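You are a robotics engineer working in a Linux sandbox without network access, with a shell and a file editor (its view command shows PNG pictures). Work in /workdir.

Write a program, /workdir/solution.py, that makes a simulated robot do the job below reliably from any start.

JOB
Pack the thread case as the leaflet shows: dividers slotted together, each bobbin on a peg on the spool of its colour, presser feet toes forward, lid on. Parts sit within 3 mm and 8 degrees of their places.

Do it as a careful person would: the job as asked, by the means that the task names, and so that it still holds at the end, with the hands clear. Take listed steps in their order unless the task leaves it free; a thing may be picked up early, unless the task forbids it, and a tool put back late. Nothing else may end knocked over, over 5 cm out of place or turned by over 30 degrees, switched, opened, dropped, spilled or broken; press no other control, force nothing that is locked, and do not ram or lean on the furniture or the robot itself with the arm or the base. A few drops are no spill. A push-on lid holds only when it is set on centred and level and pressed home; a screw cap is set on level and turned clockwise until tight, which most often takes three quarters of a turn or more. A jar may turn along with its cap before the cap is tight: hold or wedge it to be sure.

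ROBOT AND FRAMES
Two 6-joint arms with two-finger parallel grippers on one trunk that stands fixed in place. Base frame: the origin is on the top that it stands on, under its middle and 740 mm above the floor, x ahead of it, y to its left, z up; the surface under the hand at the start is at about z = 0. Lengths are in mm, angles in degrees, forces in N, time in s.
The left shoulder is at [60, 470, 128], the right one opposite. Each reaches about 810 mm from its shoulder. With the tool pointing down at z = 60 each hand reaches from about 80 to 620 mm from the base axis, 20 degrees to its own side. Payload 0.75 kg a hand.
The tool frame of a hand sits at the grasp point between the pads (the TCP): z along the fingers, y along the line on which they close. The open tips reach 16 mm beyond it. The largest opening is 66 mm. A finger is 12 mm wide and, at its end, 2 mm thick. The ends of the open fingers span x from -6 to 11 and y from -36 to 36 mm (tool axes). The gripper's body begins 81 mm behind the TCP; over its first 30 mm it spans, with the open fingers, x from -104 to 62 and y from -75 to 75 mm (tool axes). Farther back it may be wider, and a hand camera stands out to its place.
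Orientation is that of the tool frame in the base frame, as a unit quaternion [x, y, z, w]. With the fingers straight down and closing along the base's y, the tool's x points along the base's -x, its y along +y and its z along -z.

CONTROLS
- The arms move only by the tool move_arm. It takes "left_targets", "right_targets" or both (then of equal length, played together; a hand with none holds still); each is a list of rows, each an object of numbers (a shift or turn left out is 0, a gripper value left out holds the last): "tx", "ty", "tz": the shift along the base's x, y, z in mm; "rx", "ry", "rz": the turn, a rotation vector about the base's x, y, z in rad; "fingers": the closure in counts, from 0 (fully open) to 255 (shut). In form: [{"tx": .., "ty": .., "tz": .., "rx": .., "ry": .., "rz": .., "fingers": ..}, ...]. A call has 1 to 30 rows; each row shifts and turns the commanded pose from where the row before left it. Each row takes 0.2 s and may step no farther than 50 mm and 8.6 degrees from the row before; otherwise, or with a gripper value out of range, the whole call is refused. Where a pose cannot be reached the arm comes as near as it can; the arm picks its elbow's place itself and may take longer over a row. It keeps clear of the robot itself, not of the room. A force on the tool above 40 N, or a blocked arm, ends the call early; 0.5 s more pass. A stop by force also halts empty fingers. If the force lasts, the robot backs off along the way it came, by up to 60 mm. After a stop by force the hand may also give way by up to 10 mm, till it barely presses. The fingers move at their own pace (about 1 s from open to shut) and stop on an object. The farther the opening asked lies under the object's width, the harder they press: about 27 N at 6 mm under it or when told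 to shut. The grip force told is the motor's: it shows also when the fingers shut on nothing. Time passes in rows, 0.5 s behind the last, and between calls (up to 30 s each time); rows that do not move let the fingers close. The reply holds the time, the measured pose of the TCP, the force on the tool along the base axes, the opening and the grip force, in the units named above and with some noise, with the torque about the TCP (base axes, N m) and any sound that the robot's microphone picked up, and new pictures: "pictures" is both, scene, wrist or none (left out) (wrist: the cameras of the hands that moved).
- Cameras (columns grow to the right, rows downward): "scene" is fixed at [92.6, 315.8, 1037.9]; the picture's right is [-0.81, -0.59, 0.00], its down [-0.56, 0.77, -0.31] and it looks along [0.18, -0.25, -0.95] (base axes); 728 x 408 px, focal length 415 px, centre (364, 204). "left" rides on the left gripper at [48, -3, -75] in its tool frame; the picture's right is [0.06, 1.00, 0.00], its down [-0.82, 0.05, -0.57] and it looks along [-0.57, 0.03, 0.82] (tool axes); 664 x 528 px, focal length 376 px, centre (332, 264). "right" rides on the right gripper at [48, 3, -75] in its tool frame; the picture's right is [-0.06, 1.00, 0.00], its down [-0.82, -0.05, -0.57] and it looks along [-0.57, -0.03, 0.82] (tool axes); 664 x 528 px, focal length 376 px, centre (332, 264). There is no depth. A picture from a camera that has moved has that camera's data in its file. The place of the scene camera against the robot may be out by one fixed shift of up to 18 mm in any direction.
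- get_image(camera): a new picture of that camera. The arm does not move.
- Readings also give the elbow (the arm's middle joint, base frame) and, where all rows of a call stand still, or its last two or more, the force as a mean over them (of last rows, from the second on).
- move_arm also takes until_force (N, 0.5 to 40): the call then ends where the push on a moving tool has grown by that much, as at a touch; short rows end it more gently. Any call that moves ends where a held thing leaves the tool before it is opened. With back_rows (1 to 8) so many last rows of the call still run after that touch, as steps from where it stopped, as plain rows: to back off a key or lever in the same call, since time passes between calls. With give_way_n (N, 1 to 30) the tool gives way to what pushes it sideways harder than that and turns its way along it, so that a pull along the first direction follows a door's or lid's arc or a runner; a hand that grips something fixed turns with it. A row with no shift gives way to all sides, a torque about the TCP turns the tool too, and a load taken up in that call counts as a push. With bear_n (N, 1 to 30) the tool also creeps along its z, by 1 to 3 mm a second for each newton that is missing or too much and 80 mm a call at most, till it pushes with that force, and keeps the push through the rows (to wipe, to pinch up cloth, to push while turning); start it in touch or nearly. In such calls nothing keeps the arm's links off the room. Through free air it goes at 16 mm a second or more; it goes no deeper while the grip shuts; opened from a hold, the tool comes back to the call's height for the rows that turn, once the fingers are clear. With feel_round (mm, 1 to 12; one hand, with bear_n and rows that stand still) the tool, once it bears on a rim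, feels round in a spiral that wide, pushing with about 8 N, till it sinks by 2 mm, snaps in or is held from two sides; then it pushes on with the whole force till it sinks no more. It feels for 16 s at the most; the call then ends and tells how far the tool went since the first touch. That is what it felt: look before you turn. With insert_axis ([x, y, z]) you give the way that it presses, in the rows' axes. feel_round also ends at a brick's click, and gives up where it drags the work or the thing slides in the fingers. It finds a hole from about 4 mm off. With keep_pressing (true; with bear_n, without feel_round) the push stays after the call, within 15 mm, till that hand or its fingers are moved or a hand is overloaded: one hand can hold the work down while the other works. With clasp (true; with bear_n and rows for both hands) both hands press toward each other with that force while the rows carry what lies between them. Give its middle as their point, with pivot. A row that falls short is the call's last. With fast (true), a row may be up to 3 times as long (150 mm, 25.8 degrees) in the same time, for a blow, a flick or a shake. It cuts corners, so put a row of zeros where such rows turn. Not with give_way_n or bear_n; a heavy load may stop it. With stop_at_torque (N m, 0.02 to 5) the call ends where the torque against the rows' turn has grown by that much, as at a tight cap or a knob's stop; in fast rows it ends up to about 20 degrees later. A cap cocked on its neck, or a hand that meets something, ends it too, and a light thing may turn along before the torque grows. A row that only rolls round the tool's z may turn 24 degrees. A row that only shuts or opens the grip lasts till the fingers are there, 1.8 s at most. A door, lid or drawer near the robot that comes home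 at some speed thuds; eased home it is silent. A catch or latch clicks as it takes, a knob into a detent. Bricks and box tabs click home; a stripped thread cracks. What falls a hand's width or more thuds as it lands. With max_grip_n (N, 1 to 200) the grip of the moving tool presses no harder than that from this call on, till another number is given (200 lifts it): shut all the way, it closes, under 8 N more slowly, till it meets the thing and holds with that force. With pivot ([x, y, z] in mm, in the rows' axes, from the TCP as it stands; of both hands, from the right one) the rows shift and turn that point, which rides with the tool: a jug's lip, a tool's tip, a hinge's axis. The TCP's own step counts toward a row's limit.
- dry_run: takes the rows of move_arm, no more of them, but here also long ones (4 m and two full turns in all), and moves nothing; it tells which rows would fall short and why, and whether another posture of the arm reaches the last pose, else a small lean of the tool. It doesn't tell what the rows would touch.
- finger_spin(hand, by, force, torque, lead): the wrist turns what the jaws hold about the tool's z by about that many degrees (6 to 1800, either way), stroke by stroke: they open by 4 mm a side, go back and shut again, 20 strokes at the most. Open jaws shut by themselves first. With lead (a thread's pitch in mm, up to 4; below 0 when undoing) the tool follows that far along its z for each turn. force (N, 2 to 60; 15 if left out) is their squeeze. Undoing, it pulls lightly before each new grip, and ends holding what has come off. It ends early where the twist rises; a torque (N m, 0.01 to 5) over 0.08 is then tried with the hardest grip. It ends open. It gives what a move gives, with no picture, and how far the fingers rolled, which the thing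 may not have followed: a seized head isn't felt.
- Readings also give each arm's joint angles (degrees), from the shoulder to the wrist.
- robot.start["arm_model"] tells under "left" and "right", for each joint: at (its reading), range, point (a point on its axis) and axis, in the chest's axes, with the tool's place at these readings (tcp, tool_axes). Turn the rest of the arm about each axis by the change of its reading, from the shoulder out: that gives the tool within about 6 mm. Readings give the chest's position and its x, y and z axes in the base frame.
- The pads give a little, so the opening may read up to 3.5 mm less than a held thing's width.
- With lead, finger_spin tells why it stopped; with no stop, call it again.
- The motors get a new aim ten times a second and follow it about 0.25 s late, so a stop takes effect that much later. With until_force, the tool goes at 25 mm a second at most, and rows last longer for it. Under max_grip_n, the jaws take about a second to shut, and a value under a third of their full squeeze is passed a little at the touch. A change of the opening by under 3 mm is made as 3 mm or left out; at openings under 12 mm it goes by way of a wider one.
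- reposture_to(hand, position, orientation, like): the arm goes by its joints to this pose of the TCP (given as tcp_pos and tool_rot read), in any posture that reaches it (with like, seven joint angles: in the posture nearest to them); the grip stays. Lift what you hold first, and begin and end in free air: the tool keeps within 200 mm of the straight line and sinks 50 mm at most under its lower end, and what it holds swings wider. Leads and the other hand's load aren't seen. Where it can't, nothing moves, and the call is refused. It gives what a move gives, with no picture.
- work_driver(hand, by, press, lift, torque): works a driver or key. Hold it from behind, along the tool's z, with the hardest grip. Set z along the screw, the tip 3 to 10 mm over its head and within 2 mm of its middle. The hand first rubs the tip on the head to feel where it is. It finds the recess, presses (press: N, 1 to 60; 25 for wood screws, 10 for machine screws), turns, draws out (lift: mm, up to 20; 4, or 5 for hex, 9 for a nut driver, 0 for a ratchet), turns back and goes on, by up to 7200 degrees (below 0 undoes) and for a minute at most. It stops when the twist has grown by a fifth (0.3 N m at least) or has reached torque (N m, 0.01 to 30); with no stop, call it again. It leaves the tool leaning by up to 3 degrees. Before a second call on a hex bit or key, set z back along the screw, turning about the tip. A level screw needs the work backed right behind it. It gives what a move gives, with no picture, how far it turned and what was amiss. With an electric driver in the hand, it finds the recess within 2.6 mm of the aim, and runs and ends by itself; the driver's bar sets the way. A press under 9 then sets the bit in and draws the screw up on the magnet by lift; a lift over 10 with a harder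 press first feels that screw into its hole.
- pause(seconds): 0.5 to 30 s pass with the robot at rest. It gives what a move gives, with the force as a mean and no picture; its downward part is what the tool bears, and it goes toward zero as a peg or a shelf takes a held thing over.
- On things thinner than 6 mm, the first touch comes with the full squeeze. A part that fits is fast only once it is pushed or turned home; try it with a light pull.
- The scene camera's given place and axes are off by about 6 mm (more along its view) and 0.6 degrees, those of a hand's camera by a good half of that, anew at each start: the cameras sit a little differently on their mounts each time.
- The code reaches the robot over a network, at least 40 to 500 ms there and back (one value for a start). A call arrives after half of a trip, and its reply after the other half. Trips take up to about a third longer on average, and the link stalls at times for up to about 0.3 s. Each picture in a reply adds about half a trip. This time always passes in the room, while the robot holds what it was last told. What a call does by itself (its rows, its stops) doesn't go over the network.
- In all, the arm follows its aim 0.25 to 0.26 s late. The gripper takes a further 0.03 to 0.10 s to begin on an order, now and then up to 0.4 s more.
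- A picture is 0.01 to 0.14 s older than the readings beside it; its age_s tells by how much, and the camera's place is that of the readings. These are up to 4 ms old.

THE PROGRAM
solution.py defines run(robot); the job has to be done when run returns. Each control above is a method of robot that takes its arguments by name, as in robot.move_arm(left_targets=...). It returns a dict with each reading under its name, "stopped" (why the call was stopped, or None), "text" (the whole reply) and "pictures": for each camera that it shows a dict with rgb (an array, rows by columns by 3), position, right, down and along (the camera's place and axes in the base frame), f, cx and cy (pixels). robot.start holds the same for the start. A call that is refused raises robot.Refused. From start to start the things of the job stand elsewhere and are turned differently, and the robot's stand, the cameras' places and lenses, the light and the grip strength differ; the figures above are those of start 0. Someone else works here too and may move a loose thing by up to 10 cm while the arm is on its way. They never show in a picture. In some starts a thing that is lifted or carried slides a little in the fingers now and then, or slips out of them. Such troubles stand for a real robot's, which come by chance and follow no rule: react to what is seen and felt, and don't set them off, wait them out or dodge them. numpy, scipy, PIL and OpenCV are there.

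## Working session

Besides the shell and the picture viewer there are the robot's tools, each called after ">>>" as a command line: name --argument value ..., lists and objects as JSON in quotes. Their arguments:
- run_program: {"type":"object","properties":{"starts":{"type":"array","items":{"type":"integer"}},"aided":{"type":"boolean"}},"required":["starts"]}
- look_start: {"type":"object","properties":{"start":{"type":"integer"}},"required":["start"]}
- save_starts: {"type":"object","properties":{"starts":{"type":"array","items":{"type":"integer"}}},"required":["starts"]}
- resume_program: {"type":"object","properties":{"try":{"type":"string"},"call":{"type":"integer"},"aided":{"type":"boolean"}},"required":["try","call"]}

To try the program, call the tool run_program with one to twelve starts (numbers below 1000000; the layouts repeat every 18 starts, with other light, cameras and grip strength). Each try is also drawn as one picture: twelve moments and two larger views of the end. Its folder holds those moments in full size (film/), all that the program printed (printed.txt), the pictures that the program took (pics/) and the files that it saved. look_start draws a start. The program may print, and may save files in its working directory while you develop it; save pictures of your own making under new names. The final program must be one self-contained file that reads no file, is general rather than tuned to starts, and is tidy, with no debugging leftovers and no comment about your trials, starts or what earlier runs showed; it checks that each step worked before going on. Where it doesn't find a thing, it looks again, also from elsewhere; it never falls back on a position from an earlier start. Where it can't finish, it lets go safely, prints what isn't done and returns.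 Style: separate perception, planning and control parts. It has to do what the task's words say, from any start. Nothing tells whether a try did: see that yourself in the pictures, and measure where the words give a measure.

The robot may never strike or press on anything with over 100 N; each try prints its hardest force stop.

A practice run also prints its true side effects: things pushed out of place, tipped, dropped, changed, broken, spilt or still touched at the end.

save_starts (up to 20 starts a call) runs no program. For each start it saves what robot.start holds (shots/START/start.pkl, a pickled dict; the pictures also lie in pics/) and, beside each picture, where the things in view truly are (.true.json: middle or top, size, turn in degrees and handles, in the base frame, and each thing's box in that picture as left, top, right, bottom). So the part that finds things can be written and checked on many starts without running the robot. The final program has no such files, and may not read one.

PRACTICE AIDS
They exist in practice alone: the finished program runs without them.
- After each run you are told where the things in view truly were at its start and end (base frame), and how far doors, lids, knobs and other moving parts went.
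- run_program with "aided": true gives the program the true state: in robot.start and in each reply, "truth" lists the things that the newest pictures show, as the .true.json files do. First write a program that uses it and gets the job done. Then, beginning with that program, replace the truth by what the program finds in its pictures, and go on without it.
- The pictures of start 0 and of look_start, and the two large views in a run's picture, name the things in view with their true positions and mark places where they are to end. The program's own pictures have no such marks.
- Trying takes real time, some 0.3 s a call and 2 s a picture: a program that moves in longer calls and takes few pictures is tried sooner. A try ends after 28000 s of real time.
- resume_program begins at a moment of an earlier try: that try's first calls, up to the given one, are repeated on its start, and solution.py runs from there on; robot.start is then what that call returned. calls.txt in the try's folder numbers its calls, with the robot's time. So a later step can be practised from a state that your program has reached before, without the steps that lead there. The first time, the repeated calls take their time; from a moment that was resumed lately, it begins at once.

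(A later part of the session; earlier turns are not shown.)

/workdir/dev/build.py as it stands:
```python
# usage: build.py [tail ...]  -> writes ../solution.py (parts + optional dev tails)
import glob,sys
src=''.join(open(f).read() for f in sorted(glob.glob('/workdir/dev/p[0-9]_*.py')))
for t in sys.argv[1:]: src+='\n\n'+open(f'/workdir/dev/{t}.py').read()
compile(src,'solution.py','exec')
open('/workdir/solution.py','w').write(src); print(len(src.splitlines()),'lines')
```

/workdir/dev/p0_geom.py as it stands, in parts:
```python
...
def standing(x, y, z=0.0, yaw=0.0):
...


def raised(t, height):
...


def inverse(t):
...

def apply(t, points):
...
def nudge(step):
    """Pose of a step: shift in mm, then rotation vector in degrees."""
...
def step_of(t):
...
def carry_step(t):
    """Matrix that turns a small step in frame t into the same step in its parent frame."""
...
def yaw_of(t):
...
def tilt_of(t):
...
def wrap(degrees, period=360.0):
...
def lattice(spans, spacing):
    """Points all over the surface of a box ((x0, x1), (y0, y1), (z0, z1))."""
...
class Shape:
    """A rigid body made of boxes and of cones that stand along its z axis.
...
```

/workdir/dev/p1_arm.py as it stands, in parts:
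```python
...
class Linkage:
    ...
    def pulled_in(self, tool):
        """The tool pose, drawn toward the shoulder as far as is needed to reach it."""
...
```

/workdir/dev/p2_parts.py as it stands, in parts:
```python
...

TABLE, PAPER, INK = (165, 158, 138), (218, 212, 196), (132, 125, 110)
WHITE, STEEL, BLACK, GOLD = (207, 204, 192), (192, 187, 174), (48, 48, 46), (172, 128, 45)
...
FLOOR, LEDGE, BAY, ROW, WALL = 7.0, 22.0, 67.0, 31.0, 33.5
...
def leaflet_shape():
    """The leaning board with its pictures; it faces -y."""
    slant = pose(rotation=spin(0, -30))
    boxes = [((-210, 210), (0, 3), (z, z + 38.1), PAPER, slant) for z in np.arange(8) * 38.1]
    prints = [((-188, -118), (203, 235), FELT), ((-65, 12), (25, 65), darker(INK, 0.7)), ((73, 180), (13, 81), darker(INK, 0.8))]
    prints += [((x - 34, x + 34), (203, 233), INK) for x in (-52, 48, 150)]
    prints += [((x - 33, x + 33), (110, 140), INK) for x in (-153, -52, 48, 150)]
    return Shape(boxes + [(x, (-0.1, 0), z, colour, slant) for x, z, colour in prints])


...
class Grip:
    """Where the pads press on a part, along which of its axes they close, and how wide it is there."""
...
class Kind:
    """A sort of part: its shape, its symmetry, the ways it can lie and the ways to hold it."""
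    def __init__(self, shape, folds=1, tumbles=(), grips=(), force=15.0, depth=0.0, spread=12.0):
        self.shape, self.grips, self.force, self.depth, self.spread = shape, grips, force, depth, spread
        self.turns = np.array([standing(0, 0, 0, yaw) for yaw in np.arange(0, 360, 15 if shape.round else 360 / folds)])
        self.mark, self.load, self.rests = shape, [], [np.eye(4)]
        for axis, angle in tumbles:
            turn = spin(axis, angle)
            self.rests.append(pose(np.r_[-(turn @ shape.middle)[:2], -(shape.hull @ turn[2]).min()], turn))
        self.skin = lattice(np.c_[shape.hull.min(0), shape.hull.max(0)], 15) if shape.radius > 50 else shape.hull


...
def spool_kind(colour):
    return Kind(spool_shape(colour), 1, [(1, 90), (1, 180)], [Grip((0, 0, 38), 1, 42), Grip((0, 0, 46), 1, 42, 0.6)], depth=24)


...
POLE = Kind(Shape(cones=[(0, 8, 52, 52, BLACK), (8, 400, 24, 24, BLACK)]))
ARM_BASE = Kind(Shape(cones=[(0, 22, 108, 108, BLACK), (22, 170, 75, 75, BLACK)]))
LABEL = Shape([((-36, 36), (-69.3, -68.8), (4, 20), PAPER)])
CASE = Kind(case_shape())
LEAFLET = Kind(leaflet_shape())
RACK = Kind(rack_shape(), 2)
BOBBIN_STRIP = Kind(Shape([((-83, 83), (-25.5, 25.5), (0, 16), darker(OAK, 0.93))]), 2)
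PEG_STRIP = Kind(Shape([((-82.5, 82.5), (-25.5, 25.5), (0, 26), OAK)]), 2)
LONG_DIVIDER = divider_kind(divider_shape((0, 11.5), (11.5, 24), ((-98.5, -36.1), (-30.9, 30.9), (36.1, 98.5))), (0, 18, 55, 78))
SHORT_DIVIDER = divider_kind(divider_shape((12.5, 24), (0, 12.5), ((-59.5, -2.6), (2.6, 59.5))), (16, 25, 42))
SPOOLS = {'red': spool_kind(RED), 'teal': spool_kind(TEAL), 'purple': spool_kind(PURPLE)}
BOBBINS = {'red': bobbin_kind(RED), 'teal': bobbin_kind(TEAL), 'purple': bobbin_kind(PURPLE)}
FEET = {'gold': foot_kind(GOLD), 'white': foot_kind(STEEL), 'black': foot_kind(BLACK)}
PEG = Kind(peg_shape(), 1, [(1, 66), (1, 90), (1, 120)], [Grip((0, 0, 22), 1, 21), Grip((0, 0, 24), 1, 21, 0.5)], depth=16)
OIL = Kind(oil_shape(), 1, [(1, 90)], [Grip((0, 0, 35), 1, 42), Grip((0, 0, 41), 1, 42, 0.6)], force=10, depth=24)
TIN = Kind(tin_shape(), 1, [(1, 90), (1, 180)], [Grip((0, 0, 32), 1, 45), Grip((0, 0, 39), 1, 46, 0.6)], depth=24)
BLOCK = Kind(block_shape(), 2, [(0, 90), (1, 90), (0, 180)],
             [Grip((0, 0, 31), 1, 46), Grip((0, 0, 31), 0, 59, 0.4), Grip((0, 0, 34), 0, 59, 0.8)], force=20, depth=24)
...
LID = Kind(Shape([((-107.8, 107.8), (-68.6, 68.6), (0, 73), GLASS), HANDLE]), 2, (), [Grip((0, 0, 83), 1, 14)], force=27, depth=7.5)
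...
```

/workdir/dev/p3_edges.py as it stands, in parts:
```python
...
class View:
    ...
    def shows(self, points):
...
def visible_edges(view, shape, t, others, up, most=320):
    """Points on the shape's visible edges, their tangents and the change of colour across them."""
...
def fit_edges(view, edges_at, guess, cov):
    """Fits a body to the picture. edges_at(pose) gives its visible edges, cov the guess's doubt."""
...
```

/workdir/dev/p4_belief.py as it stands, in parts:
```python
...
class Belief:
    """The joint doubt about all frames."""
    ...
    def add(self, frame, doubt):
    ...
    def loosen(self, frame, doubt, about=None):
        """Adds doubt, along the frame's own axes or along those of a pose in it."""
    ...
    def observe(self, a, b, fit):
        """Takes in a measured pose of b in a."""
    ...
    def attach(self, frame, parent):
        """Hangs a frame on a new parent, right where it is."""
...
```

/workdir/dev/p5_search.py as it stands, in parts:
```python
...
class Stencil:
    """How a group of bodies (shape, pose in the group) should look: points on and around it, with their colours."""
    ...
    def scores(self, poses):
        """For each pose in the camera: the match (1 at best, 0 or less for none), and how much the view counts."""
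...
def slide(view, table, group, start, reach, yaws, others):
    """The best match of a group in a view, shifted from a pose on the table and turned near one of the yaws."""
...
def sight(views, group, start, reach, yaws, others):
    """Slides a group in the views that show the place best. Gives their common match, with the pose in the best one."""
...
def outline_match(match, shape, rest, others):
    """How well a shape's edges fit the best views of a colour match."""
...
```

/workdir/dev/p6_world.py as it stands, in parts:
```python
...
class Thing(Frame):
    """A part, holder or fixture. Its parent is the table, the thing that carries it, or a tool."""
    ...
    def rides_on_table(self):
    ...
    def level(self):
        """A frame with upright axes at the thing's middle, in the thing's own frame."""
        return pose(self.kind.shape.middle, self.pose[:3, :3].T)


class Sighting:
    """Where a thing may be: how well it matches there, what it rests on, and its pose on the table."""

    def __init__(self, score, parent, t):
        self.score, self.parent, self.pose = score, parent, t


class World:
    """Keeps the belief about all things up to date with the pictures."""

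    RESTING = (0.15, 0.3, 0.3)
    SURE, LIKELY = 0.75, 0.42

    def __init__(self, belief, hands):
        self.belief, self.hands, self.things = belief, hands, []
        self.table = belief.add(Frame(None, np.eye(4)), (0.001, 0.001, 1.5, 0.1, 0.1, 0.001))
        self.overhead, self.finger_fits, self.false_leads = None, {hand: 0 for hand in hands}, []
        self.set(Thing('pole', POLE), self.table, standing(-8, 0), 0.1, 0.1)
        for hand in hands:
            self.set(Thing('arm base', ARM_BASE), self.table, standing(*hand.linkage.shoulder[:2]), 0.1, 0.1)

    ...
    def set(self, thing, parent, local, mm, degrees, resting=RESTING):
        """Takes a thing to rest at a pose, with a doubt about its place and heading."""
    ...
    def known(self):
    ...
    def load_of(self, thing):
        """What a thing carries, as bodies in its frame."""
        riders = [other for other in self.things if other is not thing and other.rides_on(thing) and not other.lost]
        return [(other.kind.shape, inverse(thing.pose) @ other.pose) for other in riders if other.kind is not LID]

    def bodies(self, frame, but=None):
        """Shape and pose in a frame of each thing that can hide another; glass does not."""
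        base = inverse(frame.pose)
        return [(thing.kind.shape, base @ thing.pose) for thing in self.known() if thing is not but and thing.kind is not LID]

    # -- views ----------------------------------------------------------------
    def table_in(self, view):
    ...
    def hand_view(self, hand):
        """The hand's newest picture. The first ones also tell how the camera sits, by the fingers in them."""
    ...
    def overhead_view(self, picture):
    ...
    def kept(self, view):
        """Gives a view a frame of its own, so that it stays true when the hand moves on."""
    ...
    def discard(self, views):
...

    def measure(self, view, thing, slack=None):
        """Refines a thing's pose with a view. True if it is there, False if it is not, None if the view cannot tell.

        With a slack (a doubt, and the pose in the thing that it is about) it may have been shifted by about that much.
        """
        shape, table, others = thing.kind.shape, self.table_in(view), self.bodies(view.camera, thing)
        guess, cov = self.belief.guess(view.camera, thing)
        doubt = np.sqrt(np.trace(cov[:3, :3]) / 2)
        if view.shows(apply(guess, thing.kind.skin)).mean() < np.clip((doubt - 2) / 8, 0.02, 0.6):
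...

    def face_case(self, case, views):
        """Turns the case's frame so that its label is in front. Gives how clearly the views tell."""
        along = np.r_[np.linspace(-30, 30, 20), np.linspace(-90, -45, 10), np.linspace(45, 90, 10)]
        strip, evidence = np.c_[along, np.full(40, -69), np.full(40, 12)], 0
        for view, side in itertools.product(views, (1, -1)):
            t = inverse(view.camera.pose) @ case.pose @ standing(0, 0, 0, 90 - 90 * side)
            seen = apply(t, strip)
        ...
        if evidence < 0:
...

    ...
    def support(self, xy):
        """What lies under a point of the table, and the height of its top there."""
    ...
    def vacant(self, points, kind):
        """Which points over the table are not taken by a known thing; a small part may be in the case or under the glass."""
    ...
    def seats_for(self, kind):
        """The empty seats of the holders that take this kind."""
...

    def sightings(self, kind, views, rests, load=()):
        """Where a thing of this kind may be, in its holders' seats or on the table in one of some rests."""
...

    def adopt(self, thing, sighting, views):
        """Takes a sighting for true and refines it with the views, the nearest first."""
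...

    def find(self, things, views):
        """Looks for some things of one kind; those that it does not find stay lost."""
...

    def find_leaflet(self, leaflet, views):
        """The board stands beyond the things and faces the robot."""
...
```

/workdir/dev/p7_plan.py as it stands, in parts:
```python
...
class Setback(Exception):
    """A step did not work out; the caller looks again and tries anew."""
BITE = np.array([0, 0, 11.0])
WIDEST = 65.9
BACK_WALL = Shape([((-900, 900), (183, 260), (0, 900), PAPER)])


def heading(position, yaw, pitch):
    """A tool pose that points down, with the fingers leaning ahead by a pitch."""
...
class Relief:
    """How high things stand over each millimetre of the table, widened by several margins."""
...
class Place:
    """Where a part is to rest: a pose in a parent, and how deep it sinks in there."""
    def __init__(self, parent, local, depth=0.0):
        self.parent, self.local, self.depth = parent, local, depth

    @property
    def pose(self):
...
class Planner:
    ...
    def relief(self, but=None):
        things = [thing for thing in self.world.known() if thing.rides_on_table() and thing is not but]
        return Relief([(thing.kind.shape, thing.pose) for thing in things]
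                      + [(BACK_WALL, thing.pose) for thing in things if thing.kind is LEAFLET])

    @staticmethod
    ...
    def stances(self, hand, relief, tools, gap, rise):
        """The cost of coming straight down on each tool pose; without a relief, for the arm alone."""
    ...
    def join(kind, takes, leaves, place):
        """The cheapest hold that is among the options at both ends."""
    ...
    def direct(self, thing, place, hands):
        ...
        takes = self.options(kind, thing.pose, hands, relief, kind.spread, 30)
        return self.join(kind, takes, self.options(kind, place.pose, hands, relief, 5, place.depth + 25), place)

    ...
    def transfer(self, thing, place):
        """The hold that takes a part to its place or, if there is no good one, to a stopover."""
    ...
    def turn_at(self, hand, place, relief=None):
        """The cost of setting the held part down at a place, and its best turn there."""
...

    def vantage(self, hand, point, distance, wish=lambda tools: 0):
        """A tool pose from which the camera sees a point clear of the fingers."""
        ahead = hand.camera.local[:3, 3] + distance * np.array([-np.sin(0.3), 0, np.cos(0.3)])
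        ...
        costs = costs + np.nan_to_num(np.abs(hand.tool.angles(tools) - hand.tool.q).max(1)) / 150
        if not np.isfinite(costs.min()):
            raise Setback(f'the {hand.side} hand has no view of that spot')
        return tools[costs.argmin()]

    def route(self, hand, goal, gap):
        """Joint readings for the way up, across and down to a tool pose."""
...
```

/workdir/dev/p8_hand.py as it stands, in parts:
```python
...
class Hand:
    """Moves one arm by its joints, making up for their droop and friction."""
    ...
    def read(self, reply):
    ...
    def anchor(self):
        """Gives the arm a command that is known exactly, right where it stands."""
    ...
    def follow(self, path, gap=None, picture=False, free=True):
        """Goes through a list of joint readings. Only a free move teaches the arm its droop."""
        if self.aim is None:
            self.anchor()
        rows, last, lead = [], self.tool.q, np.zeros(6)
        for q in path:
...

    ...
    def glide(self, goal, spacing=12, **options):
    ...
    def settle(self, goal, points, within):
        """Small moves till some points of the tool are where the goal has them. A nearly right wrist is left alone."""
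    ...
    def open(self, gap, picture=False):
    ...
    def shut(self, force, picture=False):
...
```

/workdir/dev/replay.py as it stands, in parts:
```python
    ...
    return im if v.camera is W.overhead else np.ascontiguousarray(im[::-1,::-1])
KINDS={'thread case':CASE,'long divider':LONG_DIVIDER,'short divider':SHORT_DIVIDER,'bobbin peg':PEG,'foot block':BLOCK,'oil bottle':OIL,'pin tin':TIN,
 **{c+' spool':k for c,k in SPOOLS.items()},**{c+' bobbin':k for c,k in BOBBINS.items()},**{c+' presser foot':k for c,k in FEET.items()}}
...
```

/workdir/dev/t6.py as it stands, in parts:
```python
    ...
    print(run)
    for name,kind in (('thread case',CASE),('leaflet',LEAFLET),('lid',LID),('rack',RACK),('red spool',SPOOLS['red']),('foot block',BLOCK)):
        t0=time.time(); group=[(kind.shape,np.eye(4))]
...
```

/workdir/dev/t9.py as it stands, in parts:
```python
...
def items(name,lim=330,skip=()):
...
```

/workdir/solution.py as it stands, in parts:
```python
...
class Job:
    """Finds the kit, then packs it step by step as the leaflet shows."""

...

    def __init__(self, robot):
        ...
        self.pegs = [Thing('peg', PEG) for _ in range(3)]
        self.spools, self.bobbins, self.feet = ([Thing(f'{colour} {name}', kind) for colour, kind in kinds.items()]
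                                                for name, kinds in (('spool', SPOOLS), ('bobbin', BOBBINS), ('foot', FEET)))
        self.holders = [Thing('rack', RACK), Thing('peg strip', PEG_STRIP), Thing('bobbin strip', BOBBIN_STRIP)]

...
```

View /workdir/v/a.png

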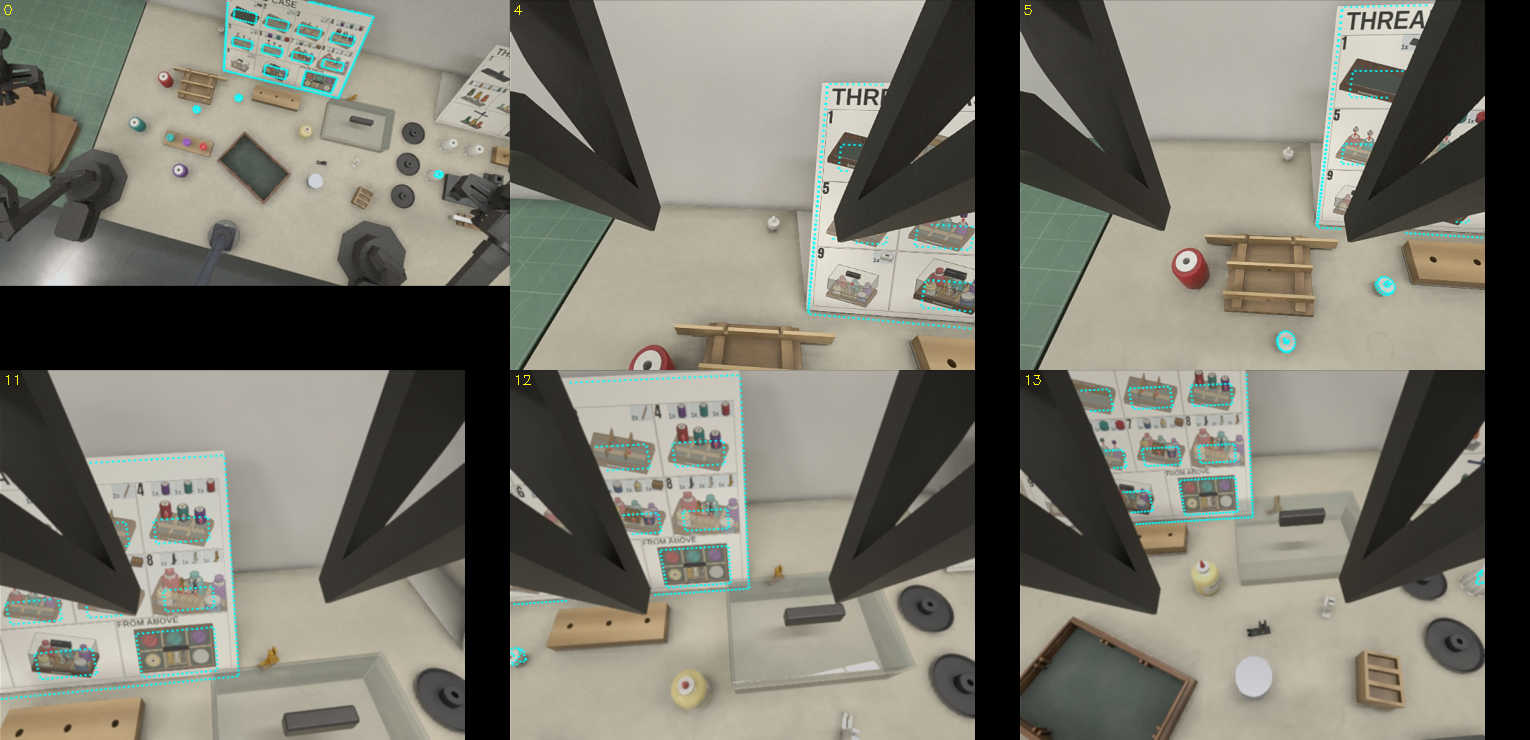

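```bash
cd /workdir/dev; df -h /workdir | tail -1; python - <<'E'
s=open('p2_parts.py').read()
s=s.replace("LABEL = Shape([((-36, 36), (-69.3, -68.8), (4, 20), PAPER)])\n","BACK_WALL = Kind(Shape([((x, x + 200), (183, 260), (0, 600), PLASTER) for x in range(-800, 800, 200)]))\n")
s=s.replace("TABLE, PAPER, INK = (165, 158, 138), (218, 212, 196), (132, 125, 110)","TABLE, PLASTER, PAPER, INK = (165, 158, 138), (165, 161, 150), (218, 212, 196), (132, 125, 110)")
s=s.replace("Grip((0, 0, 46), 1, 42, 0.6)], depth=24)","Grip((0, 0, 46), 1, 42, 0.6)])").replace("force=10, depth=24)","force=10)").replace("Grip((0, 0, 39), 1, 46, 0.6)], depth=24)","Grip((0, 0, 39), 1, 46, 0.6)])")
s=s.replace('''        self.skin = lattice(''','''        low, high = shape.hull.min(0), shape.hull.max(0)
        self.sole = np.array([low, (*high[:2], 0)]) * (not shape.round)
        self.skin = lattice(''').replace("lattice(np.c_[shape.hull.min(0), shape.hull.max(0)], 15)","lattice(np.c_[low, high], 15)")
open('p2_parts.py','w').write(s)

s=open('p7_plan.py').read()
s=s.replace("BACK_WALL = Shape([((-900, 900), (183, 260), (0, 900), PAPER)])\n","")
s=s.replace('''        things = [thing for thing in self.world.known() if thing.rides_on_table() and thing is not but]
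        return Relief([(thing.kind.shape, thing.pose) for thing in things]
                      + [(BACK_WALL, thing.pose) for thing in things if thing.kind is LEAFLET])
''','''        return Relief([(thing.kind.shape, thing.pose) for thing in self.world.known() if thing.rides_on_table() and thing is not but])
''')
s=s.replace('''        self.parent, self.local, self.depth = parent, local, depth
''','''        self.parent, self.local, self.depth, self.hover = parent, local, depth, max(depth + 25, 45)
''').replace("place.depth + 25","place.hover")
s=s.replace('''    def vantage(''','''    def lookout(self, hand, tool):
        """A tool pose above and behind another, from which the open hand sees what is there."""
        tools = np.array([raised(tool, up) @ pose((0, 0, -back)) for up, back in ((25, 50), (45, 30), (15, 75), (60, 60), (35, 15), (90, 90))])
        return tools[np.argmin(self.stances(hand, self.relief(), tools, WIDEST, 0) + 0.7 * np.arange(len(tools)))]

    def vantage(''')
open('p7_plan.py','w').write(s)

s=open('p6_world.py').read()
s=s.replace('''        """Shape and pose in a frame of each thing that can hide another; glass does not."""
        base = inverse(frame.pose)
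        return [(thing.kind.shape, base @ thing.pose) for thing in self.known() if thing is not but and thing.kind is not LID]
''','''        """Shape and pose in a frame of each thing that can hide another; the glass lid, once lifted, is looked through."""
        base = inverse(frame.pose)
        return [(thing.kind.shape, base @ thing.pose) for thing in self.known()
                if thing is not but and (thing.kind is not LID or thing.parent is self.table)]

    def take_up(self, hand, thing, grasp):
        """The pads centre and square a part; along them it stays where it was."""
        bite = pose(BITE)
        off = step_of(inverse(hand.tool.pose @ bite) @ thing.pose @ grasp @ bite) * (1, 0, 1, 0, 1, 0)
        local = bite @ nudge(off) @ inverse(grasp @ bite)
        self.belief.put(thing, hand.tool, local, (0.6, 0.3, 0.6, 0.8, 1.2, 0.8), inverse(local) @ bite)
        hand.held = thing
''')
s=s.replace('''        return pose(self.kind.shape.middle, self.pose[:3, :3].T)

''','''        return pose(self.kind.shape.middle, self.pose[:3, :3].T)

    def slack(self):
        """How the thing may have shifted unseen: a doubt, and the pose in the thing that it is about."""
        turn = min(300 / self.kind.shape.radius, 9)
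        if isinstance(self.parent, Tool):
            return (2.5, 0.3, 3.5, 1, turn + 3, 1), inverse(self.local) @ pose(BITE)
        if isinstance(self.parent, Thing):
            return (3, 3, 2, turn / 2, turn / 2, turn / 2), self.level()
        return (6, 6, 0.1, 0.1, 0.1, turn), self.level()

''')
a=s.index('    def measure('); b=s.index('    def face_case')
s=s[:a]+'''    def slid(self, view, thing, reach, yaws):
        """The pose in the camera, within a reach on the table, at which a thing's colours match best."""
        table, now = self.table_in(view), inverse(self.table.pose) @ thing.pose
        footing = standing(*now[:2, 3])
        group = [(body, inverse(footing) @ now @ t) for body, t in [(thing.kind.shape, np.eye(4))] + self.load_of(thing)]
        held = [(other.kind.shape, inverse(self.table.pose) @ other.pose) for other in self.known()
                if not other.rides_on_table() and other.kind is not LID]
        return table @ slide(view, table, group, footing, reach, yaws, held).pose @ group[0][1]

    def measure(self, view, thing, loose=False):
        """Refines a thing's pose with a view. True if it is there, False if it is not, None if the view cannot tell.

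        A loose thing may have been shifted since it was last seen.
        """
        shape, up, others = thing.kind.shape, self.table_in(view)[:3, 2], self.bodies(view.camera, thing)
        guess, cov = self.belief.guess(view.camera, thing)
        doubt = np.sqrt(np.trace(cov[:3, :3]) / 2)
        if view.shows(apply(guess, thing.kind.skin)).mean() < np.clip((doubt - 2) / 8, 0.02, 0.6):
            return None
        if doubt > 6 and thing.rides_on_table():
            guess = self.slid(view, thing, 2.5 * doubt, [0])

        def fitted(start, wider=0):
            return fit_edges(view, lambda t: visible_edges(view, shape, t, others, up), start, 2 * cov + wider)

        def colours(t):
            return Stencil(view, [(shape, np.eye(4))], t, up, others, 900).scores(t[None])[:, 0]

        fit, shifted, (slack, about) = fitted(guess), False, thing.slack()
        spread = carry_step(about) * slack
        if loose and fit:
            wide = fitted(guess, spread @ spread.T)
            shifted = wide is not None and wide.match > 1.12 * fit.match + 0.02
            fit = wide if shifted else fit
        match, weight = colours(fit.pose if fit else guess)
        there = fit is not None and fit.match > 0.13 and match + fit.match > np.clip(doubt / 12, 0.3, 0.55)
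        self.last = (fit.match if fit else 0), match, weight, shifted, 0
        if there and loose and shape.radius > 50 and thing.parent is self.table:
            far = fitted(self.slid(view, thing, 110, (-20, 0, 20)), spread @ spread.T)
            if far and far.count > fit.count / 2 and np.abs(apply(far.pose - fit.pose, shape.hull)).max() > 8:
                there = far.match < fit.match or far.match + colours(far.pose)[0] < fit.match + match + 0.1
                self.last = self.last[:4] + (far.match + colours(far.pose)[0],)
        if there:
            if shifted:
                self.belief.loosen(thing, slack, about)
            self.belief.observe(view.camera, thing, fit)
        return True if there else False if weight > 2 else None

'''+s[b:]
a=s.index('    def sightings('); b=s.index('    def adopt')
s=s[:a]+'''    def sightings(self, kind, views, rests, load, near):
        """Where a thing of this kind may be, in its holders' seats or on the table in one of some rests."""
        views, others, found = [(view, self.table_in(view)) for view in views], self.bodies(self.table), []
        group = [(kind.shape, np.eye(4)), *load]

        def close(points):
            return near is None or np.linalg.norm(points[..., :2] - near, axis=-1) < kind.shape.radius + 15

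        for holder, seat in self.seats_for(kind):
            t = inverse(self.table.pose) @ holder.pose @ seat
            if close(t[:3, 3]):
                found.append((holder, sight(views, group, t, 0, [0], others), np.eye(4)))
        solid, clear = ([body for body in others if (body[0] is CASE.shape) == hollow] for hollow in (False, True))
        for xy in spots(views, kind.mark, 12 if near is None else 4, lambda points: self.vacant(points, kind) & close(points), solid, clear):
            parent, height = self.support(xy)
            for rest in rests:
                period = 360 if load or tilt_of(rest) > 1 else 1 if kind.shape.round else 360 / len(kind.turns)
                match = sight(views, [(shape, rest @ t) for shape, t in group], standing(*xy, height),
                              0.4 * kind.mark.radius + 2, np.arange(0, period, 20), others)
                if self.vacant(apply(match.pose @ rest, kind.shape.middle), kind):
                    found.append((parent, match, rest))
        found = sorted(found, key=lambda each: -each[1].score)[:8]
        return [Sighting(match.score + outline_match(match, kind.shape, rest, others) - 0.08 * (tilt_of(rest) > 1), parent, match.pose @ rest)
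                for parent, match, rest in found if match.score > 0.05]

'''+s[b:]
a=s.index('    def find(self'); b=s.index('    def find_leaflet')
s=s[:a]+'''    def find(self, thing, views, least=LIKELY, near=None):
        """Looks for a lost thing, anywhere or near a spot. Gives how well it matched, or 0 if it stays lost."""
        kind, load = thing.kind, self.load_of(thing) or (thing.kind.load if thing not in self.things else [])
        found = self.sightings(kind, views, kind.rests[:1], load, near)
        if len(kind.rests) > 1 and all(sighting.score < self.SURE for sighting in found):
            found += self.sightings(kind, views, kind.rests[1:], load, near)
        self.found = sorted(found, key=lambda sighting: -sighting.score)
        best = max(found, key=lambda sighting: sighting.score, default=None)
        if best is None or best.score < least:
            return 0
        self.adopt(thing, best, views)
        return best.score

    def find_leaflet(self, leaflet, views):
        """The board stands beyond the things, before the wall, and faces the robot."""
        tables = [(view, self.table_in(view)) for view in views]
        match = sight(tables, [(LEAFLET.shape, np.eye(4))], standing(560, 0, 0, -90), 200, [0], ())
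        self.adopt(leaflet, Sighting(match.score, self.table, match.pose), views)
        self.set(self.wall, leaflet, np.eye(4), 0.1, 0.1)
'''
s=s.replace("SURE, LIKELY = 0.75, 0.42","SURE, CONFIRMED, LIKELY = 0.75, 0.55, 0.3")
s=s.replace("        self.set(Thing('pole', POLE)","        self.wall = Thing('wall', BACK_WALL)\n        self.set(Thing('pole', POLE)")
s=s.replace("for other in riders if other.kind is not LID]","for other in riders if other.kind not in (LID, BACK_WALL)]")
open('p6_world.py','w').write(s)

s=open('p8_hand.py').read()
s=s.replace('''        if self.aim is None:
            self.anchor()
        rows,''','''        if not np.isfinite(path).all():
            raise Setback(f'the {self.side} arm does not reach')
        if self.aim is None:
            self.anchor()
        rows,''')
open('p8_hand.py','w').write(s)
E
cat > p9_job.py <<'E'


# ============================================================================
# Control: looking round
# ============================================================================

class Scout:
    """Takes the cameras to where things can be seen. One arm works at a time, while the other is parked."""

    def __init__(self, robot, world, planner):
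        self.robot, self.world, self.planner, self.parked = robot, world, planner, set()

    def park(self, hand):
        if hand not in self.parked:
            hand.follow(self.planner.route(hand, heading((250, 560 * hand.sign, 280), 25 * hand.sign, 0), hand.gap))
            self.parked.add(hand)

    def look(self, hand, goal):
        """Takes a hand to a pose, open unless it holds something, and gives the view from there."""
        self.park(next(other for other in self.world.hands if other is not hand))
        self.parked.discard(hand)
        gap = None if hand.held else WIDEST
        hand.follow(self.planner.route(hand, goal, gap or hand.gap), gap, picture=True)
        return self.world.hand_view(hand)

    def look_at(self, point, distance, wish=lambda tools: 0, hands=None):
        """A view of a point, by the hand that has the easiest way."""
        ways = [(*self.planner.vantage(hand, point, distance, wish), hand) for hand in hands or self.world.hands]
        cost, goal, hand = min(ways, key=lambda way: way[0] + 1.5 * (way[2] in self.parked))
        if not np.isfinite(cost):
            raise Setback('no hand has a view of that spot')
        return self.look(hand, goal)

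    def look_from(self, thing, way, distance, hands=None):
        """A view of a thing, from a side given in its own axes if that can be."""
        way = thing.pose[:3, :3] @ way
        return self.look_at(thing.pose[:3, 3], distance, lambda tools: 3 * (tools[:, :3, 2] - tools[:, :3, 0]) @ way, hands)

    def overhead(self):
        for hand in self.world.hands:
            self.park(hand)
        return self.world.overhead_view(self.robot.get_image(camera='scene')['pictures']['scene'])

    def sweep(self, hand, across=235):
        """Views along the hand's half of the table."""
        poses = [heading((x, across * hand.sign, 327), 0, pitch) for x, pitch in ((440, 12), (380, 0), (220, 0), (60, 0))]
        return [self.world.kept(self.look(hand, hand.linkage.pulled_in(goal))) for goal in poses]

    def outlooks(self, spot):
        """More and more views to search in, beginning where a thing was last seen."""
        yield []
        if spot is not None:
            yield [self.world.kept(self.look_at(spot, 330))]
        yield [self.overhead()]
        for across in (235, 90):
            for hand in self.world.hands:
                yield self.sweep(hand, across)

    def confirm(self, thing):
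        """Takes a close look at a doubtful sighting."""
        world, spot = self.world, apply(thing.pose, thing.kind.shape.middle)
        try:
            view = self.look_at(spot, 150 + 1.3 * thing.kind.shape.radius)
            thing.lost = True
            if world.find(thing, [view], world.CONFIRMED, spot[:2]):
                return True
        except Setback:
            thing.lost = True
        world.false_leads.append((thing.kind, spot[:2]))
        return False

    def locate(self, thing, views=()):
        """Finds a lost thing, in the given views or else in new ones."""
        new = []
        try:
            for more in self.outlooks(None if thing.parent is None or views else thing.pose[:3, 3] * (1, 1, 0)):
                new += more
                for _ in range(3 if views or new else 0):
                    if not self.world.find(thing, [*views, *new]):
                        break
                    if self.confirm(thing):
                        return
            raise Setback(f'the {thing.name} is not to be found')
        finally:
            self.world.discard(new)
            self.world.false_leads.clear()


# ============================================================================
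# Control: picking parts up and putting them down
# ============================================================================

class Handler:
    """Moves parts, with a look before and after each step."""

    def __init__(self, world, planner, scout):
        self.world, self.planner, self.scout = world, planner, scout

    def watch(self, view, thing, needed=True):
        """Measures what a thing rests on, then the thing itself."""
        if isinstance(thing, Thing):
            self.watch(view, thing.parent, False)
            seen = self.world.measure(view, thing, loose=True)
            if seen is False or needed and not seen:
                thing.lost = True
                raise Setback(f'the {thing.name} is not where it was')

    def clear_above(self, thing, grasp):
        """The tool pose of a grasp, raised till the fingertips are just over the part."""
        tool = thing.pose @ grasp
        tips = apply(tool, [(-5, 0, 16), (5, 0, 16)])[:, 2].min()
        return raised(tool, apply(thing.pose, thing.kind.shape.hull)[:, 2].max() - tips + 8)

    def pick(self, thing, hold):
        hand, grasp, width = hold.hand, hold.grasp, hold.grip.width
        opening = min(width + thing.kind.spread, WIDEST)
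        self.watch(self.scout.look(hand, self.planner.lookout(hand, thing.pose @ grasp)), thing)
        hand.glide(self.clear_above(thing, grasp), 25, gap=opening, picture=True)
        self.watch(self.world.hand_view(hand), thing)
        hand.glide(thing.pose @ grasp)
        hand.settle(thing.pose @ grasp, BITE[None], 0.8)
        hand.shut(thing.kind.force)
        if not width - 4.5 < hand.gap < width + 2.5 or hand.gap < 0.8:
            hand.open(opening)
            raise Setback(f'the fingers did not close well on the {thing.name}')
        self.world.take_up(hand, thing, grasp)
        hand.glide(raised(hand.tool.pose, 30), 8, free=False)

    def watch_both(self, view, hand, place):
        """Measures the held part and its place in one picture."""
        if self.world.measure(view, hand.held, loose=True) is False:
            raise Setback(f'the {hand.held.name} does not sit in the fingers as it should')
        self.watch(view, place.parent, False)

    def lower(self, hand, place, goal):
        """Lines the held part up over its place and lets it down; goal(height) is the tool pose for that."""
        sole = apply(hand.held.local, hand.held.kind.sole)
        for _ in range(3):
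            hand.glide(goal(place.depth + 3))
            hand.settle(goal(place.depth + 3), sole, 0.5)
            for height in [place.depth - 6] * (place.depth > 9) + [-2]:
                hand.glide(goal(height), 5, free=False)
                miss = apply(hand.tool.pose - goal(max(height, 0)), sole).mean(0)
                if miss[2] > 3:
                    break
            if miss[2] < 1.5 and np.linalg.norm(miss[:2]) < 1.2 + place.depth / 10:
                return
        hand.glide(goal(place.depth + 8), free=False)
        raise Setback(f'the {hand.held.name} does not go home')

    def put(self, hand, place):
        thing = hand.held
        seat = place.local @ self.planner.turn_at(hand, place)[1]

        def goal(height):
            return raised(place.parent.pose @ seat @ inverse(thing.local), height)

        self.watch_both(self.scout.look(hand, goal(place.hover)), hand, place)
        hand.glide(goal(place.depth + 7), picture=True)
        self.watch_both(self.world.hand_view(hand), hand, place)
        self.lower(hand, place, goal)
        grasp = inverse(thing.local)
        hand.open(max(hand.gap + 6, 13))
        hand.held = None
        self.world.set(thing, place.parent, seat, 1, 2)
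        hand.glide(raised(hand.tool.pose, (self.clear_above(thing, grasp) - hand.tool.pose)[2, 3]), 8)
        self.watch(self.scout.look(hand, self.planner.lookout(hand, thing.pose @ grasp)), thing)

    def recover(self):
        """After a setback: notes a part that has left the fingers, and gets each hand into free air."""
        for hand in self.world.hands:
            if hand in self.scout.parked:
                continue
            thing = hand.held
            if thing:
                hand.shut(thing.kind.force)
                if hand.gap < max(0.8, min(grip.width for grip in thing.kind.grips) - 4.5):
                    hand.held = None
                    self.world.belief.attach(thing, self.world.table)
                    thing.lost = True
            if hand.tool.pose[2, 3] < 130:
                hand.glide(hand.linkage.pulled_in(raised(hand.tool.pose, 35)), free=False)


# ============================================================================
# The job
# ============================================================================

class Job:
    """Finds the kit, then packs it step by step as the leaflet shows."""

    ATTEMPTS = 7
    SHIFT, TURN = 2.2, 5

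    def __init__(self, robot):
        belief = Belief()
        self.hands = [Hand(robot, side, belief) for side in ('left', 'right')]
        self.world = World(belief, self.hands)
        self.planner = Planner(self.world)
        self.scout = Scout(robot, self.world, self.planner)
        self.handler = Handler(self.world, self.planner, self.scout)
        self.case, self.lid, self.leaflet = Thing('case', CASE), Thing('lid', LID), Thing('leaflet', LEAFLET)
        self.block = Thing('foot block', BLOCK)
        self.cans = [Thing('oil bottle', OIL), Thing('pin tin', TIN)]
        self.dividers = [Thing('long divider', LONG_DIVIDER)] + [Thing('short divider', SHORT_DIVIDER) for _ in range(2)]
        self.pegs = [Thing('peg', PEG) for _ in range(3)]
        self.spools, self.bobbins, self.feet = ([Thing(f'{colour} {name}', kind) for colour, kind in kinds.items()]
                                                for name, kinds in (('spool', SPOOLS), ('bobbin', BOBBINS), ('foot', FEET)))
        self.holders = [Thing('rack', RACK), Thing('peg strip', PEG_STRIP), Thing('bobbin strip', BOBBIN_STRIP)]
        self.places = {}

    def survey(self):
        world, scout, case = self.world, self.scout, self.case
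        views = [scout.overhead()]
        world.find_leaflet(self.leaflet, views)
        if world.find(case, views) < world.SURE:
            case.lost = True
            scout.locate(case, views)
        for hand in self.hands:
            for distance, way in ((340, (0, -hand.sign, 0)), (300, (-1, 0, 0)), (280, (0, hand.sign, 0))):
                view = scout.look_from(case, way, distance, [hand])
                world.measure(view, case)
                views.append(world.kept(view))
            views += scout.sweep(hand)
        world.face_case(case, views)
        world.find_leaflet(self.leaflet, views)
        things = [*self.spools, self.block, *self.cans, *self.holders, self.lid, *self.dividers, *self.bobbins, *self.pegs, *self.feet]
        for thing in [thing for thing in things if world.find(thing, views) < world.SURE]:
            if thing.lost or not scout.confirm(thing):
                scout.locate(thing, views)
        world.discard(views)

    def steps(self):
        """The leaflet's steps: parts that are alike, and their places as parent and pose."""
        case, columns = self.case, (-1, 0, 1)
        yield self.dividers[:1], [(case, standing(0, 0, FLOOR))]
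        yield self.dividers[1:], [(case, standing(x, 0, FLOOR, 90)) for x in (-WALL, WALL)]
        for spool, column in zip(self.spools, columns):
            yield [spool], [(case, standing(column * BAY, ROW, FLOOR))]
        yield self.pegs, [(spool, standing(0, 0, 41.9)) for spool in self.spools]
        for bobbin, spool in zip(self.bobbins, self.spools):
            yield [bobbin], [(next(peg for peg in self.pegs if self.places[peg].parent is spool), standing(0, 0, 24.3))]
        yield [self.block], [(case, standing(0, -28.5, FLOOR))]
        for can, column in zip(self.cans, (-1, 1)):
            yield [can], [(case, standing(column * BAY, -ROW, FLOOR))]
        front = standing(0, 0, 0, 180 * round(yaw_of(self.block.local) / 180))
        for foot, column in zip(self.feet, columns):
            yield [foot], [(self.block, front @ standing(column * 19, 0, 28.3))]
        yield [self.lid], [(case, standing(0, 0, LEDGE))]

    def in_place(self, thing):
        if thing not in self.places or thing not in self.world.known() or not thing.rides_on_table():
            return False
        off, shape = inverse(self.places[thing].pose) @ thing.pose, thing.kind.shape
        turn = tilt_of(off) if shape.round else min(np.linalg.norm(step_of(off @ turn)[3:]) for turn in thing.kind.turns)
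        return np.linalg.norm(apply(off, shape.middle) - apply(off @ inverse(pose(off[:3, 3] @ off[:3, :3])), shape.middle)) < self.SHIFT and turn < self.TURN

    def advance(self, thing, place):
        """One go at taking a part to its place, or to a stopover on the way."""
        for lost in [other for other in self.world.things if other.lost]:
            self.scout.locate(lost)
        if self.in_place(thing):
            return
        hand = next((hand for hand in self.hands if hand.held is thing), None)
        if hand is None:
            hold = self.planner.transfer(thing, place)
            hand, place = hold.hand, hold.place
            self.handler.pick(thing, hold)
        self.handler.put(hand, place)

    def bring(self, thing, place):
        self.places[thing] = place
        for _ in range(self.ATTEMPTS):
            try:
                self.advance(thing, place)
            except Setback as setback:
                print(setback)
                self.handler.recover()
            if self.in_place(thing):
                return
        raise Setback(f'the {thing.name} could not be put in its place')

    def pack(self):
        for things, spots in self.steps():
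            things, places = list(things), [Place(*spot, things[0].kind.depth) for spot in spots]
            while things:
                costs = np.array([[self.planner.direct(thing, place, self.hands).cost if len(things) > 1 else 0
                                   for place in places] for thing in things])
                hardest = costs.min(1).argmax()
                self.bring(things.pop(hardest), places.pop(costs[hardest].argmin()))

    def run(self):
        self.survey()
        self.pack()
        for hand in self.hands:
            self.scout.park(hand)


def run(robot):
    Job(robot).run()
E
python - <<'E'
s=open('/workdir/dev/p9_job.py').read()
s=s.replace("np.linalg.norm(apply(off, shape.middle) - apply(off @ inverse(pose(off[:3, 3] @ off[:3, :3])), shape.middle)) < self.SHIFT","np.linalg.norm(apply(off - np.eye(4), (0, 0, shape.middle[2]))) < self.SHIFT")
open('/workdir/dev/p9_job.py','w').write(s)
s=open('/workdir/dev/p7_plan.py').read()
s=s.replace('''        if not np.isfinite(costs.min()):
            raise Setback(f'the {hand.side} hand has no view of that spot')
        return tools[costs.argmin()]
''','''        return costs.min(), tools[costs.argmin()]
''').replace('''wish=lambda tools: 0):
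        """A tool pose from which the camera sees a point clear of the fingers."""''','''wish):
        """The cost of the best tool pose from which the camera sees a point clear of the fingers, and that pose."""''')
open('/workdir/dev/p7_plan.py','w').write(s)
E
cat > x_rec.py <<'E'
# ---- development only: records every reply and logs the steps, so that a try can be replayed offline
import pickle as _pk, traceback as _tb, time as _time, re as _re, builtins as _bi
np.set_printoptions(suppress=True,linewidth=200,precision=1)
class _Rec:
    def __init__(s,robot):
        s.r=robot; s.start=robot.start; s.Refused=robot.Refused; s.live=type(robot).__name__!='Player'; s.n=0; s.pics=0
        s.log=open('log.txt' if s.live else '/tmp/replay_log.txt','w'); s.f=None; s.put('start',{},robot.start)
    def put(s,name,kw,rep):
        s.last=rep; s.pics+=bool(rep.get('pictures'))
        if not s.live: return
        if s.n%100==0: s.f=open('rec%02d.pkl'%(s.n//100),'wb')
        d=dict(rep); d['pictures']={k:{**p,'rgb':cv2.imencode('.png',np.ascontiguousarray(p['rgb']),[cv2.IMWRITE_PNG_COMPRESSION,1])[1]} for k,p in (rep.get('pictures') or {}).items()}
        _pk.dump((name,kw,d),s.f); s.f.flush()
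    def __getattr__(s,name):
        f=getattr(s.r,name)
        def call(**kw):
            rep=f(**kw); s.n+=1; s.put(name,kw,rep)
            if rep.get('stopped'): _log('STOPPED',rep['stopped'])
            for l in rep['text'].splitlines():
                if _re.search('sound|heard|thud|click',l) and not _re.search(': *none',l,_re.I): _log('SOUND',l[:150])
            return rep
        return call
def _log(*a): _bi.print(REC.n,*a,file=REC.log,flush=True)
def print(*a): _log('!!',*a); _bi.print(REC.n,*a)
def _f(v): return '['+' '.join('%.1f'%x for x in v)+']'
def _wrap(cls,name,after=None,before=None):
    f=getattr(cls,name)
    def g(self,*a,**k):
        b=before(self,*a,**k) if before else None
        r=f(self,*a,**k)
        if after: after(self,r,b,*a,**k)
        return r
    setattr(cls,name,g)
def _m0(W,v,th,*a,**k): W.last=None; return W.belief.guess(v.camera,th)[0]
def _m1(W,r,b,v,th,loose=False):
    if loose or th.kind is CASE:
        d=inverse(b)@W.belief.guess(v.camera,th)[0]; l=W.last
        _log('   m',th.name,r,'%.2f %.2f w%.0f%s%s'%(l[0],l[1],l[2],' SHIFT'*bool(l[3]),' far%.2f'%l[4] if l[4] else '') if l else '-',_f(step_of(d)) if r else '')
_wrap(World,'measure',_m1,_m0)
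_wrap(World,'find',lambda W,r,b,th,views,*a,**k:_log('find',th.name,len(views),'%.2f'%r,[(round(s.score,2),*s.pose[:2,3].round().astype(int).tolist(),round(tilt_of(s.pose))) for s in W.found[:1 if r>.75 else 3]]))
_wrap(Handler,'pick',lambda H,r,b,th,h:_log(' picked gap %.1f'%h.hand.gap,_f(step_of(h.grasp@th.local))),
      lambda H,th,h:_log('PICK',th.name,h.hand.side,'cost %.1f'%h.cost,_f(th.pose[:3,3]),'grip',_f(h.grip.point),h.grip.axis,'lean %.0f'%(180-tilt_of(th.pose@h.grasp)),'to',getattr(h.place.parent,'name','table')))
_wrap(Handler,'put',lambda H,r,th,hand,pl:_log(' put off',_f(np.r_[(inverse(pl.pose)@th.pose)[:3,3],tilt_of(inverse(pl.pose)@th.pose),wrap(yaw_of(inverse(pl.pose)@th.pose),360/len(th.kind.turns))])),lambda H,hand,pl:hand.held)
def _g1(h,r,b,goal,*a,**k):
    if k.get('free') is False: _log('   g miss',_f((h.tool.pose-goal)[:3,3]),'F',_f(REC.last[h.side+'_ft_force']))
_wrap(Hand,'glide',_g1)
_wrap(Hand,'settle',lambda h,r,n,goal,P,w:_log('   settle',REC.n-n,*[_f(x) for x in apply(h.tool.pose-goal,P)]),lambda h,*a:REC.n)
def run(robot):
    global REC,JOB
    REC=_Rec(robot)
    try: JOB=Job(REC); JOB.run()
    except EOFError: raise
    except Exception: print(_tb.format_exc()[-700:])
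    print('pics',REC.pics,'cpu %.0f'%_time.process_time(),'clock',REC.last.get('clock'))
E
python build.py x_rec
```

```text
/dev/vda        252G  2.5G   79G   3% /
1951 lines
```

>>> run_program --starts '[36,37]' --aided true

```text
start 36: the program ran to its end; ended at 436 s after 218 calls; force stops 0; side effects: case long is still touched; picture: runs/012_start36/film.png
truly, at the start (base frame, mm): thread case middle [347.0, 40.0, 15.0], turned -92.0 degrees; long divider middle [446.0, 374.0, 22.0], turned -88.0 degrees; short divider middle [366.0, 372.0, 22.0], turned -88.0 degrees; short divider middle [406.0, 373.0, 22.0], turned -88.0 degrees; red spool middle [432.0, 192.0, 29.0], turned 88.0 degrees; bobbin peg middle [243.0, 43.0, 19.0], turned -1.0 degrees; red bobbin middle [299.0, 281.0, 30.0], turned -78.0 degrees; teal spool middle [328.0, 201.0, 29.0], turned -170.0 degrees; bobbin peg middle [313.0, -210.0, 19.0], turned 67.0 degrees; teal bobbin middle [275.0, 395.0, 30.0], turned -78.0 degrees; purple spool middle [117.0, 176.0, 29.0], turned -143.0 degrees; purple bobbin middle [287.0, 338.0, 30.0], turned -78.0 degrees; foot block middle [298.0, -285.0, 19.0], turned -78.0 degrees; gold presser foot middle [455.0, -80.0, 19.0], turned 175.0 degrees; white presser foot middle [181.0, -178.0, 19.0], turned 65.0 degrees; black presser foot middle [165.0, -322.0, 19.0], turned 172.0 degrees
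truly, at the end (base frame, mm): thread case middle [347.0, 45.0, 15.0], turned -91.0 degrees; long divider middle [350.0, 37.0, 81.0], turned -92.0 degrees; short divider middle [364.0, 372.0, 22.0], turned -89.0 degrees; short divider middle [404.0, 373.0, 22.0], turned -89.0 degrees; red spool middle [432.0, 192.0, 29.0], turned 88.0 degrees; bobbin peg middle [243.0, 43.0, 19.0], turned -1.0 degrees; red bobbin middle [299.0, 281.0, 30.0], turned -78.0 degrees; teal spool middle [328.0, 201.0, 29.0], turned -170.0 degrees; bobbin peg middle [313.0, -210.0, 19.0], turned 67.0 degrees; teal bobbin middle [275.0, 395.0, 30.0], turned -78.0 degrees; purple spool middle [117.0, 176.0, 29.0], turned -143.0 degrees; purple bobbin middle [287.0, 338.0, 30.0], turned -78.0 degrees; foot block middle [298.0, -285.0, 19.0], turned -78.0 degrees; white presser foot middle [181.0, -178.0, 19.0], turned 65.0 degrees; black presser foot middle [165.0, -322.0, 19.0], turned 172.0 degrees; oil bottle middle [318.0, -134.0, 39.0], turned 85.0 degrees
52 the long divider does not go home
80 the long divider does not go home
109 the long divider does not go home
135 the long divider does not go home
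161 the long divider does not go home
190 the long divider does not go home
216 the long divider does not go home
218 Traceback (most recent call last):
  File "solution.py", line 1948, in run
    try: JOB=Job(REC); JOB.run()
                       ~~~~~~~^^
  File "solution.py", line 1889, in run
    self.pack()
    ~~~~~~~~~^^
  File "solution.py", line 1885, in pack
    self.bring(things.pop(hardest), places.pop(costs[hardest].argmin()))
    ~~~~~~~~~~^^^^^^^^^^^^^^^^^^^^^^^^^^^^^^^^^^^^^^^^^^^^^^^^^^^^^^^^^^
  File "solution.py", line 1876, in bring
    raise Setback(f'the {thing.name} could not be put in its place')
<run_path>.Setback: the long divider could not be put in its place

218 pics 35 cpu 73 clock 435.6

start 37: the program ran to its end; ended at 373 s after 217 calls; force stops 0; side effects: case long is still touched; picture: runs/012_start37/film.png
truly, at the start (base frame, mm): thread case middle [210.0, -29.0, 15.0], turned 2.0 degrees; long divider middle [518.0, 230.0, 22.0], turned -90.0 degrees; short divider middle [438.0, 230.0, 22.0], turned -90.0 degrees; short divider middle [478.0, 230.0, 22.0], turned -90.0 degrees; red spool middle [432.0, 358.0, 29.0], turned -45.0 degrees; bobbin peg middle [380.0, 136.0, 19.0], turned -13.0 degrees; red bobbin middle [150.0, 103.0, 30.0], turned -100.0 degrees; teal spool middle [419.0, 57.0, 29.0], turned 124.0 degrees; bobbin peg middle [275.0, -253.0, 19.0], turned 5.0 degrees; teal bobbin middle [170.0, 218.0, 30.0], turned -100.0 degrees; purple spool middle [325.0, 194.0, 29.0], turned 161.0 degrees; bobbin peg middle [498.0, 103.0, 19.0], turned -11.0 degrees; purple bobbin middle [160.0, 160.0, 30.0], turned -100.0 degrees; foot block middle [341.0, -227.0, 19.0], turned 176.0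 degrees; gold presser foot middle [199.0, -253.0, 19.0], turned 107.0 degrees; white presser foot middle [299.0, -351.0, 19.0], turned 162.0 degrees
truly, at the end (base frame, mm): thread case middle [210.0, -27.0, 15.0], turned 3.0 degrees; long divider middle [209.0, -25.0, 81.0], turned -178.0 degrees; short divider middle [437.0, 230.0, 22.0], turned -90.0 degrees; short divider middle [477.0, 230.0, 22.0], turned -90.0 degrees; red spool middle [432.0, 358.0, 29.0], turned -45.0 degrees; bobbin peg middle [380.0, 136.0, 19.0], turned -13.0 degrees; red bobbin middle [150.0, 103.0, 30.0], turned -100.0 degrees; teal spool middle [419.0, 57.0, 29.0], turned 124.0 degrees; bobbin peg middle [275.0, -253.0, 19.0], turned 5.0 degrees; purple spool middle [325.0, 194.0, 29.0], turned 161.0 degrees; bobbin peg middle [498.0, 103.0, 19.0], turned -11.0 degrees; foot block middle [341.0, -227.0, 19.0], turned 176.0 degrees; gold presser foot middle [199.0, -253.0, 19.0], turned 107.0 degrees; white presser foot middle [299.0, -351.0, 19.0], turned 162.0 degrees; black presser foot middle [406.0, -51.0, 19.0], turned 0.0 degrees; oil bottle middle [234.0, -308.0, 39.0], turned 90.0 degrees
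64 the long divider does not go home
88 the long divider does not go home
111 the long divider does not go home
138 the long divider does not go home
166 the long divider does not go home
188 the long divider does not go home
215 the long divider does not go home
217 Traceback (most recent call last):
  File "solution.py", line 1948, in run
    try: JOB=Job(REC); JOB.run()
                       ~~~~~~~^^
  File "solution.py", line 1889, in run
    self.pack()
    ~~~~~~~~~^^
  File "solution.py", line 1885, in pack
    self.bring(things.pop(hardest), places.pop(costs[hardest].argmin()))
    ~~~~~~~~~~^^^^^^^^^^^^^^^^^^^^^^^^^^^^^^^^^^^^^^^^^^^^^^^^^^^^^^^^^^
  File "solution.py", line 1876, in bring
    raise Setback(f'the {thing.name} could not be put in its place')
<run_path>.Setback: the long divider could not be put in its place

217 pics 42 cpu 103 clock 372.7
```

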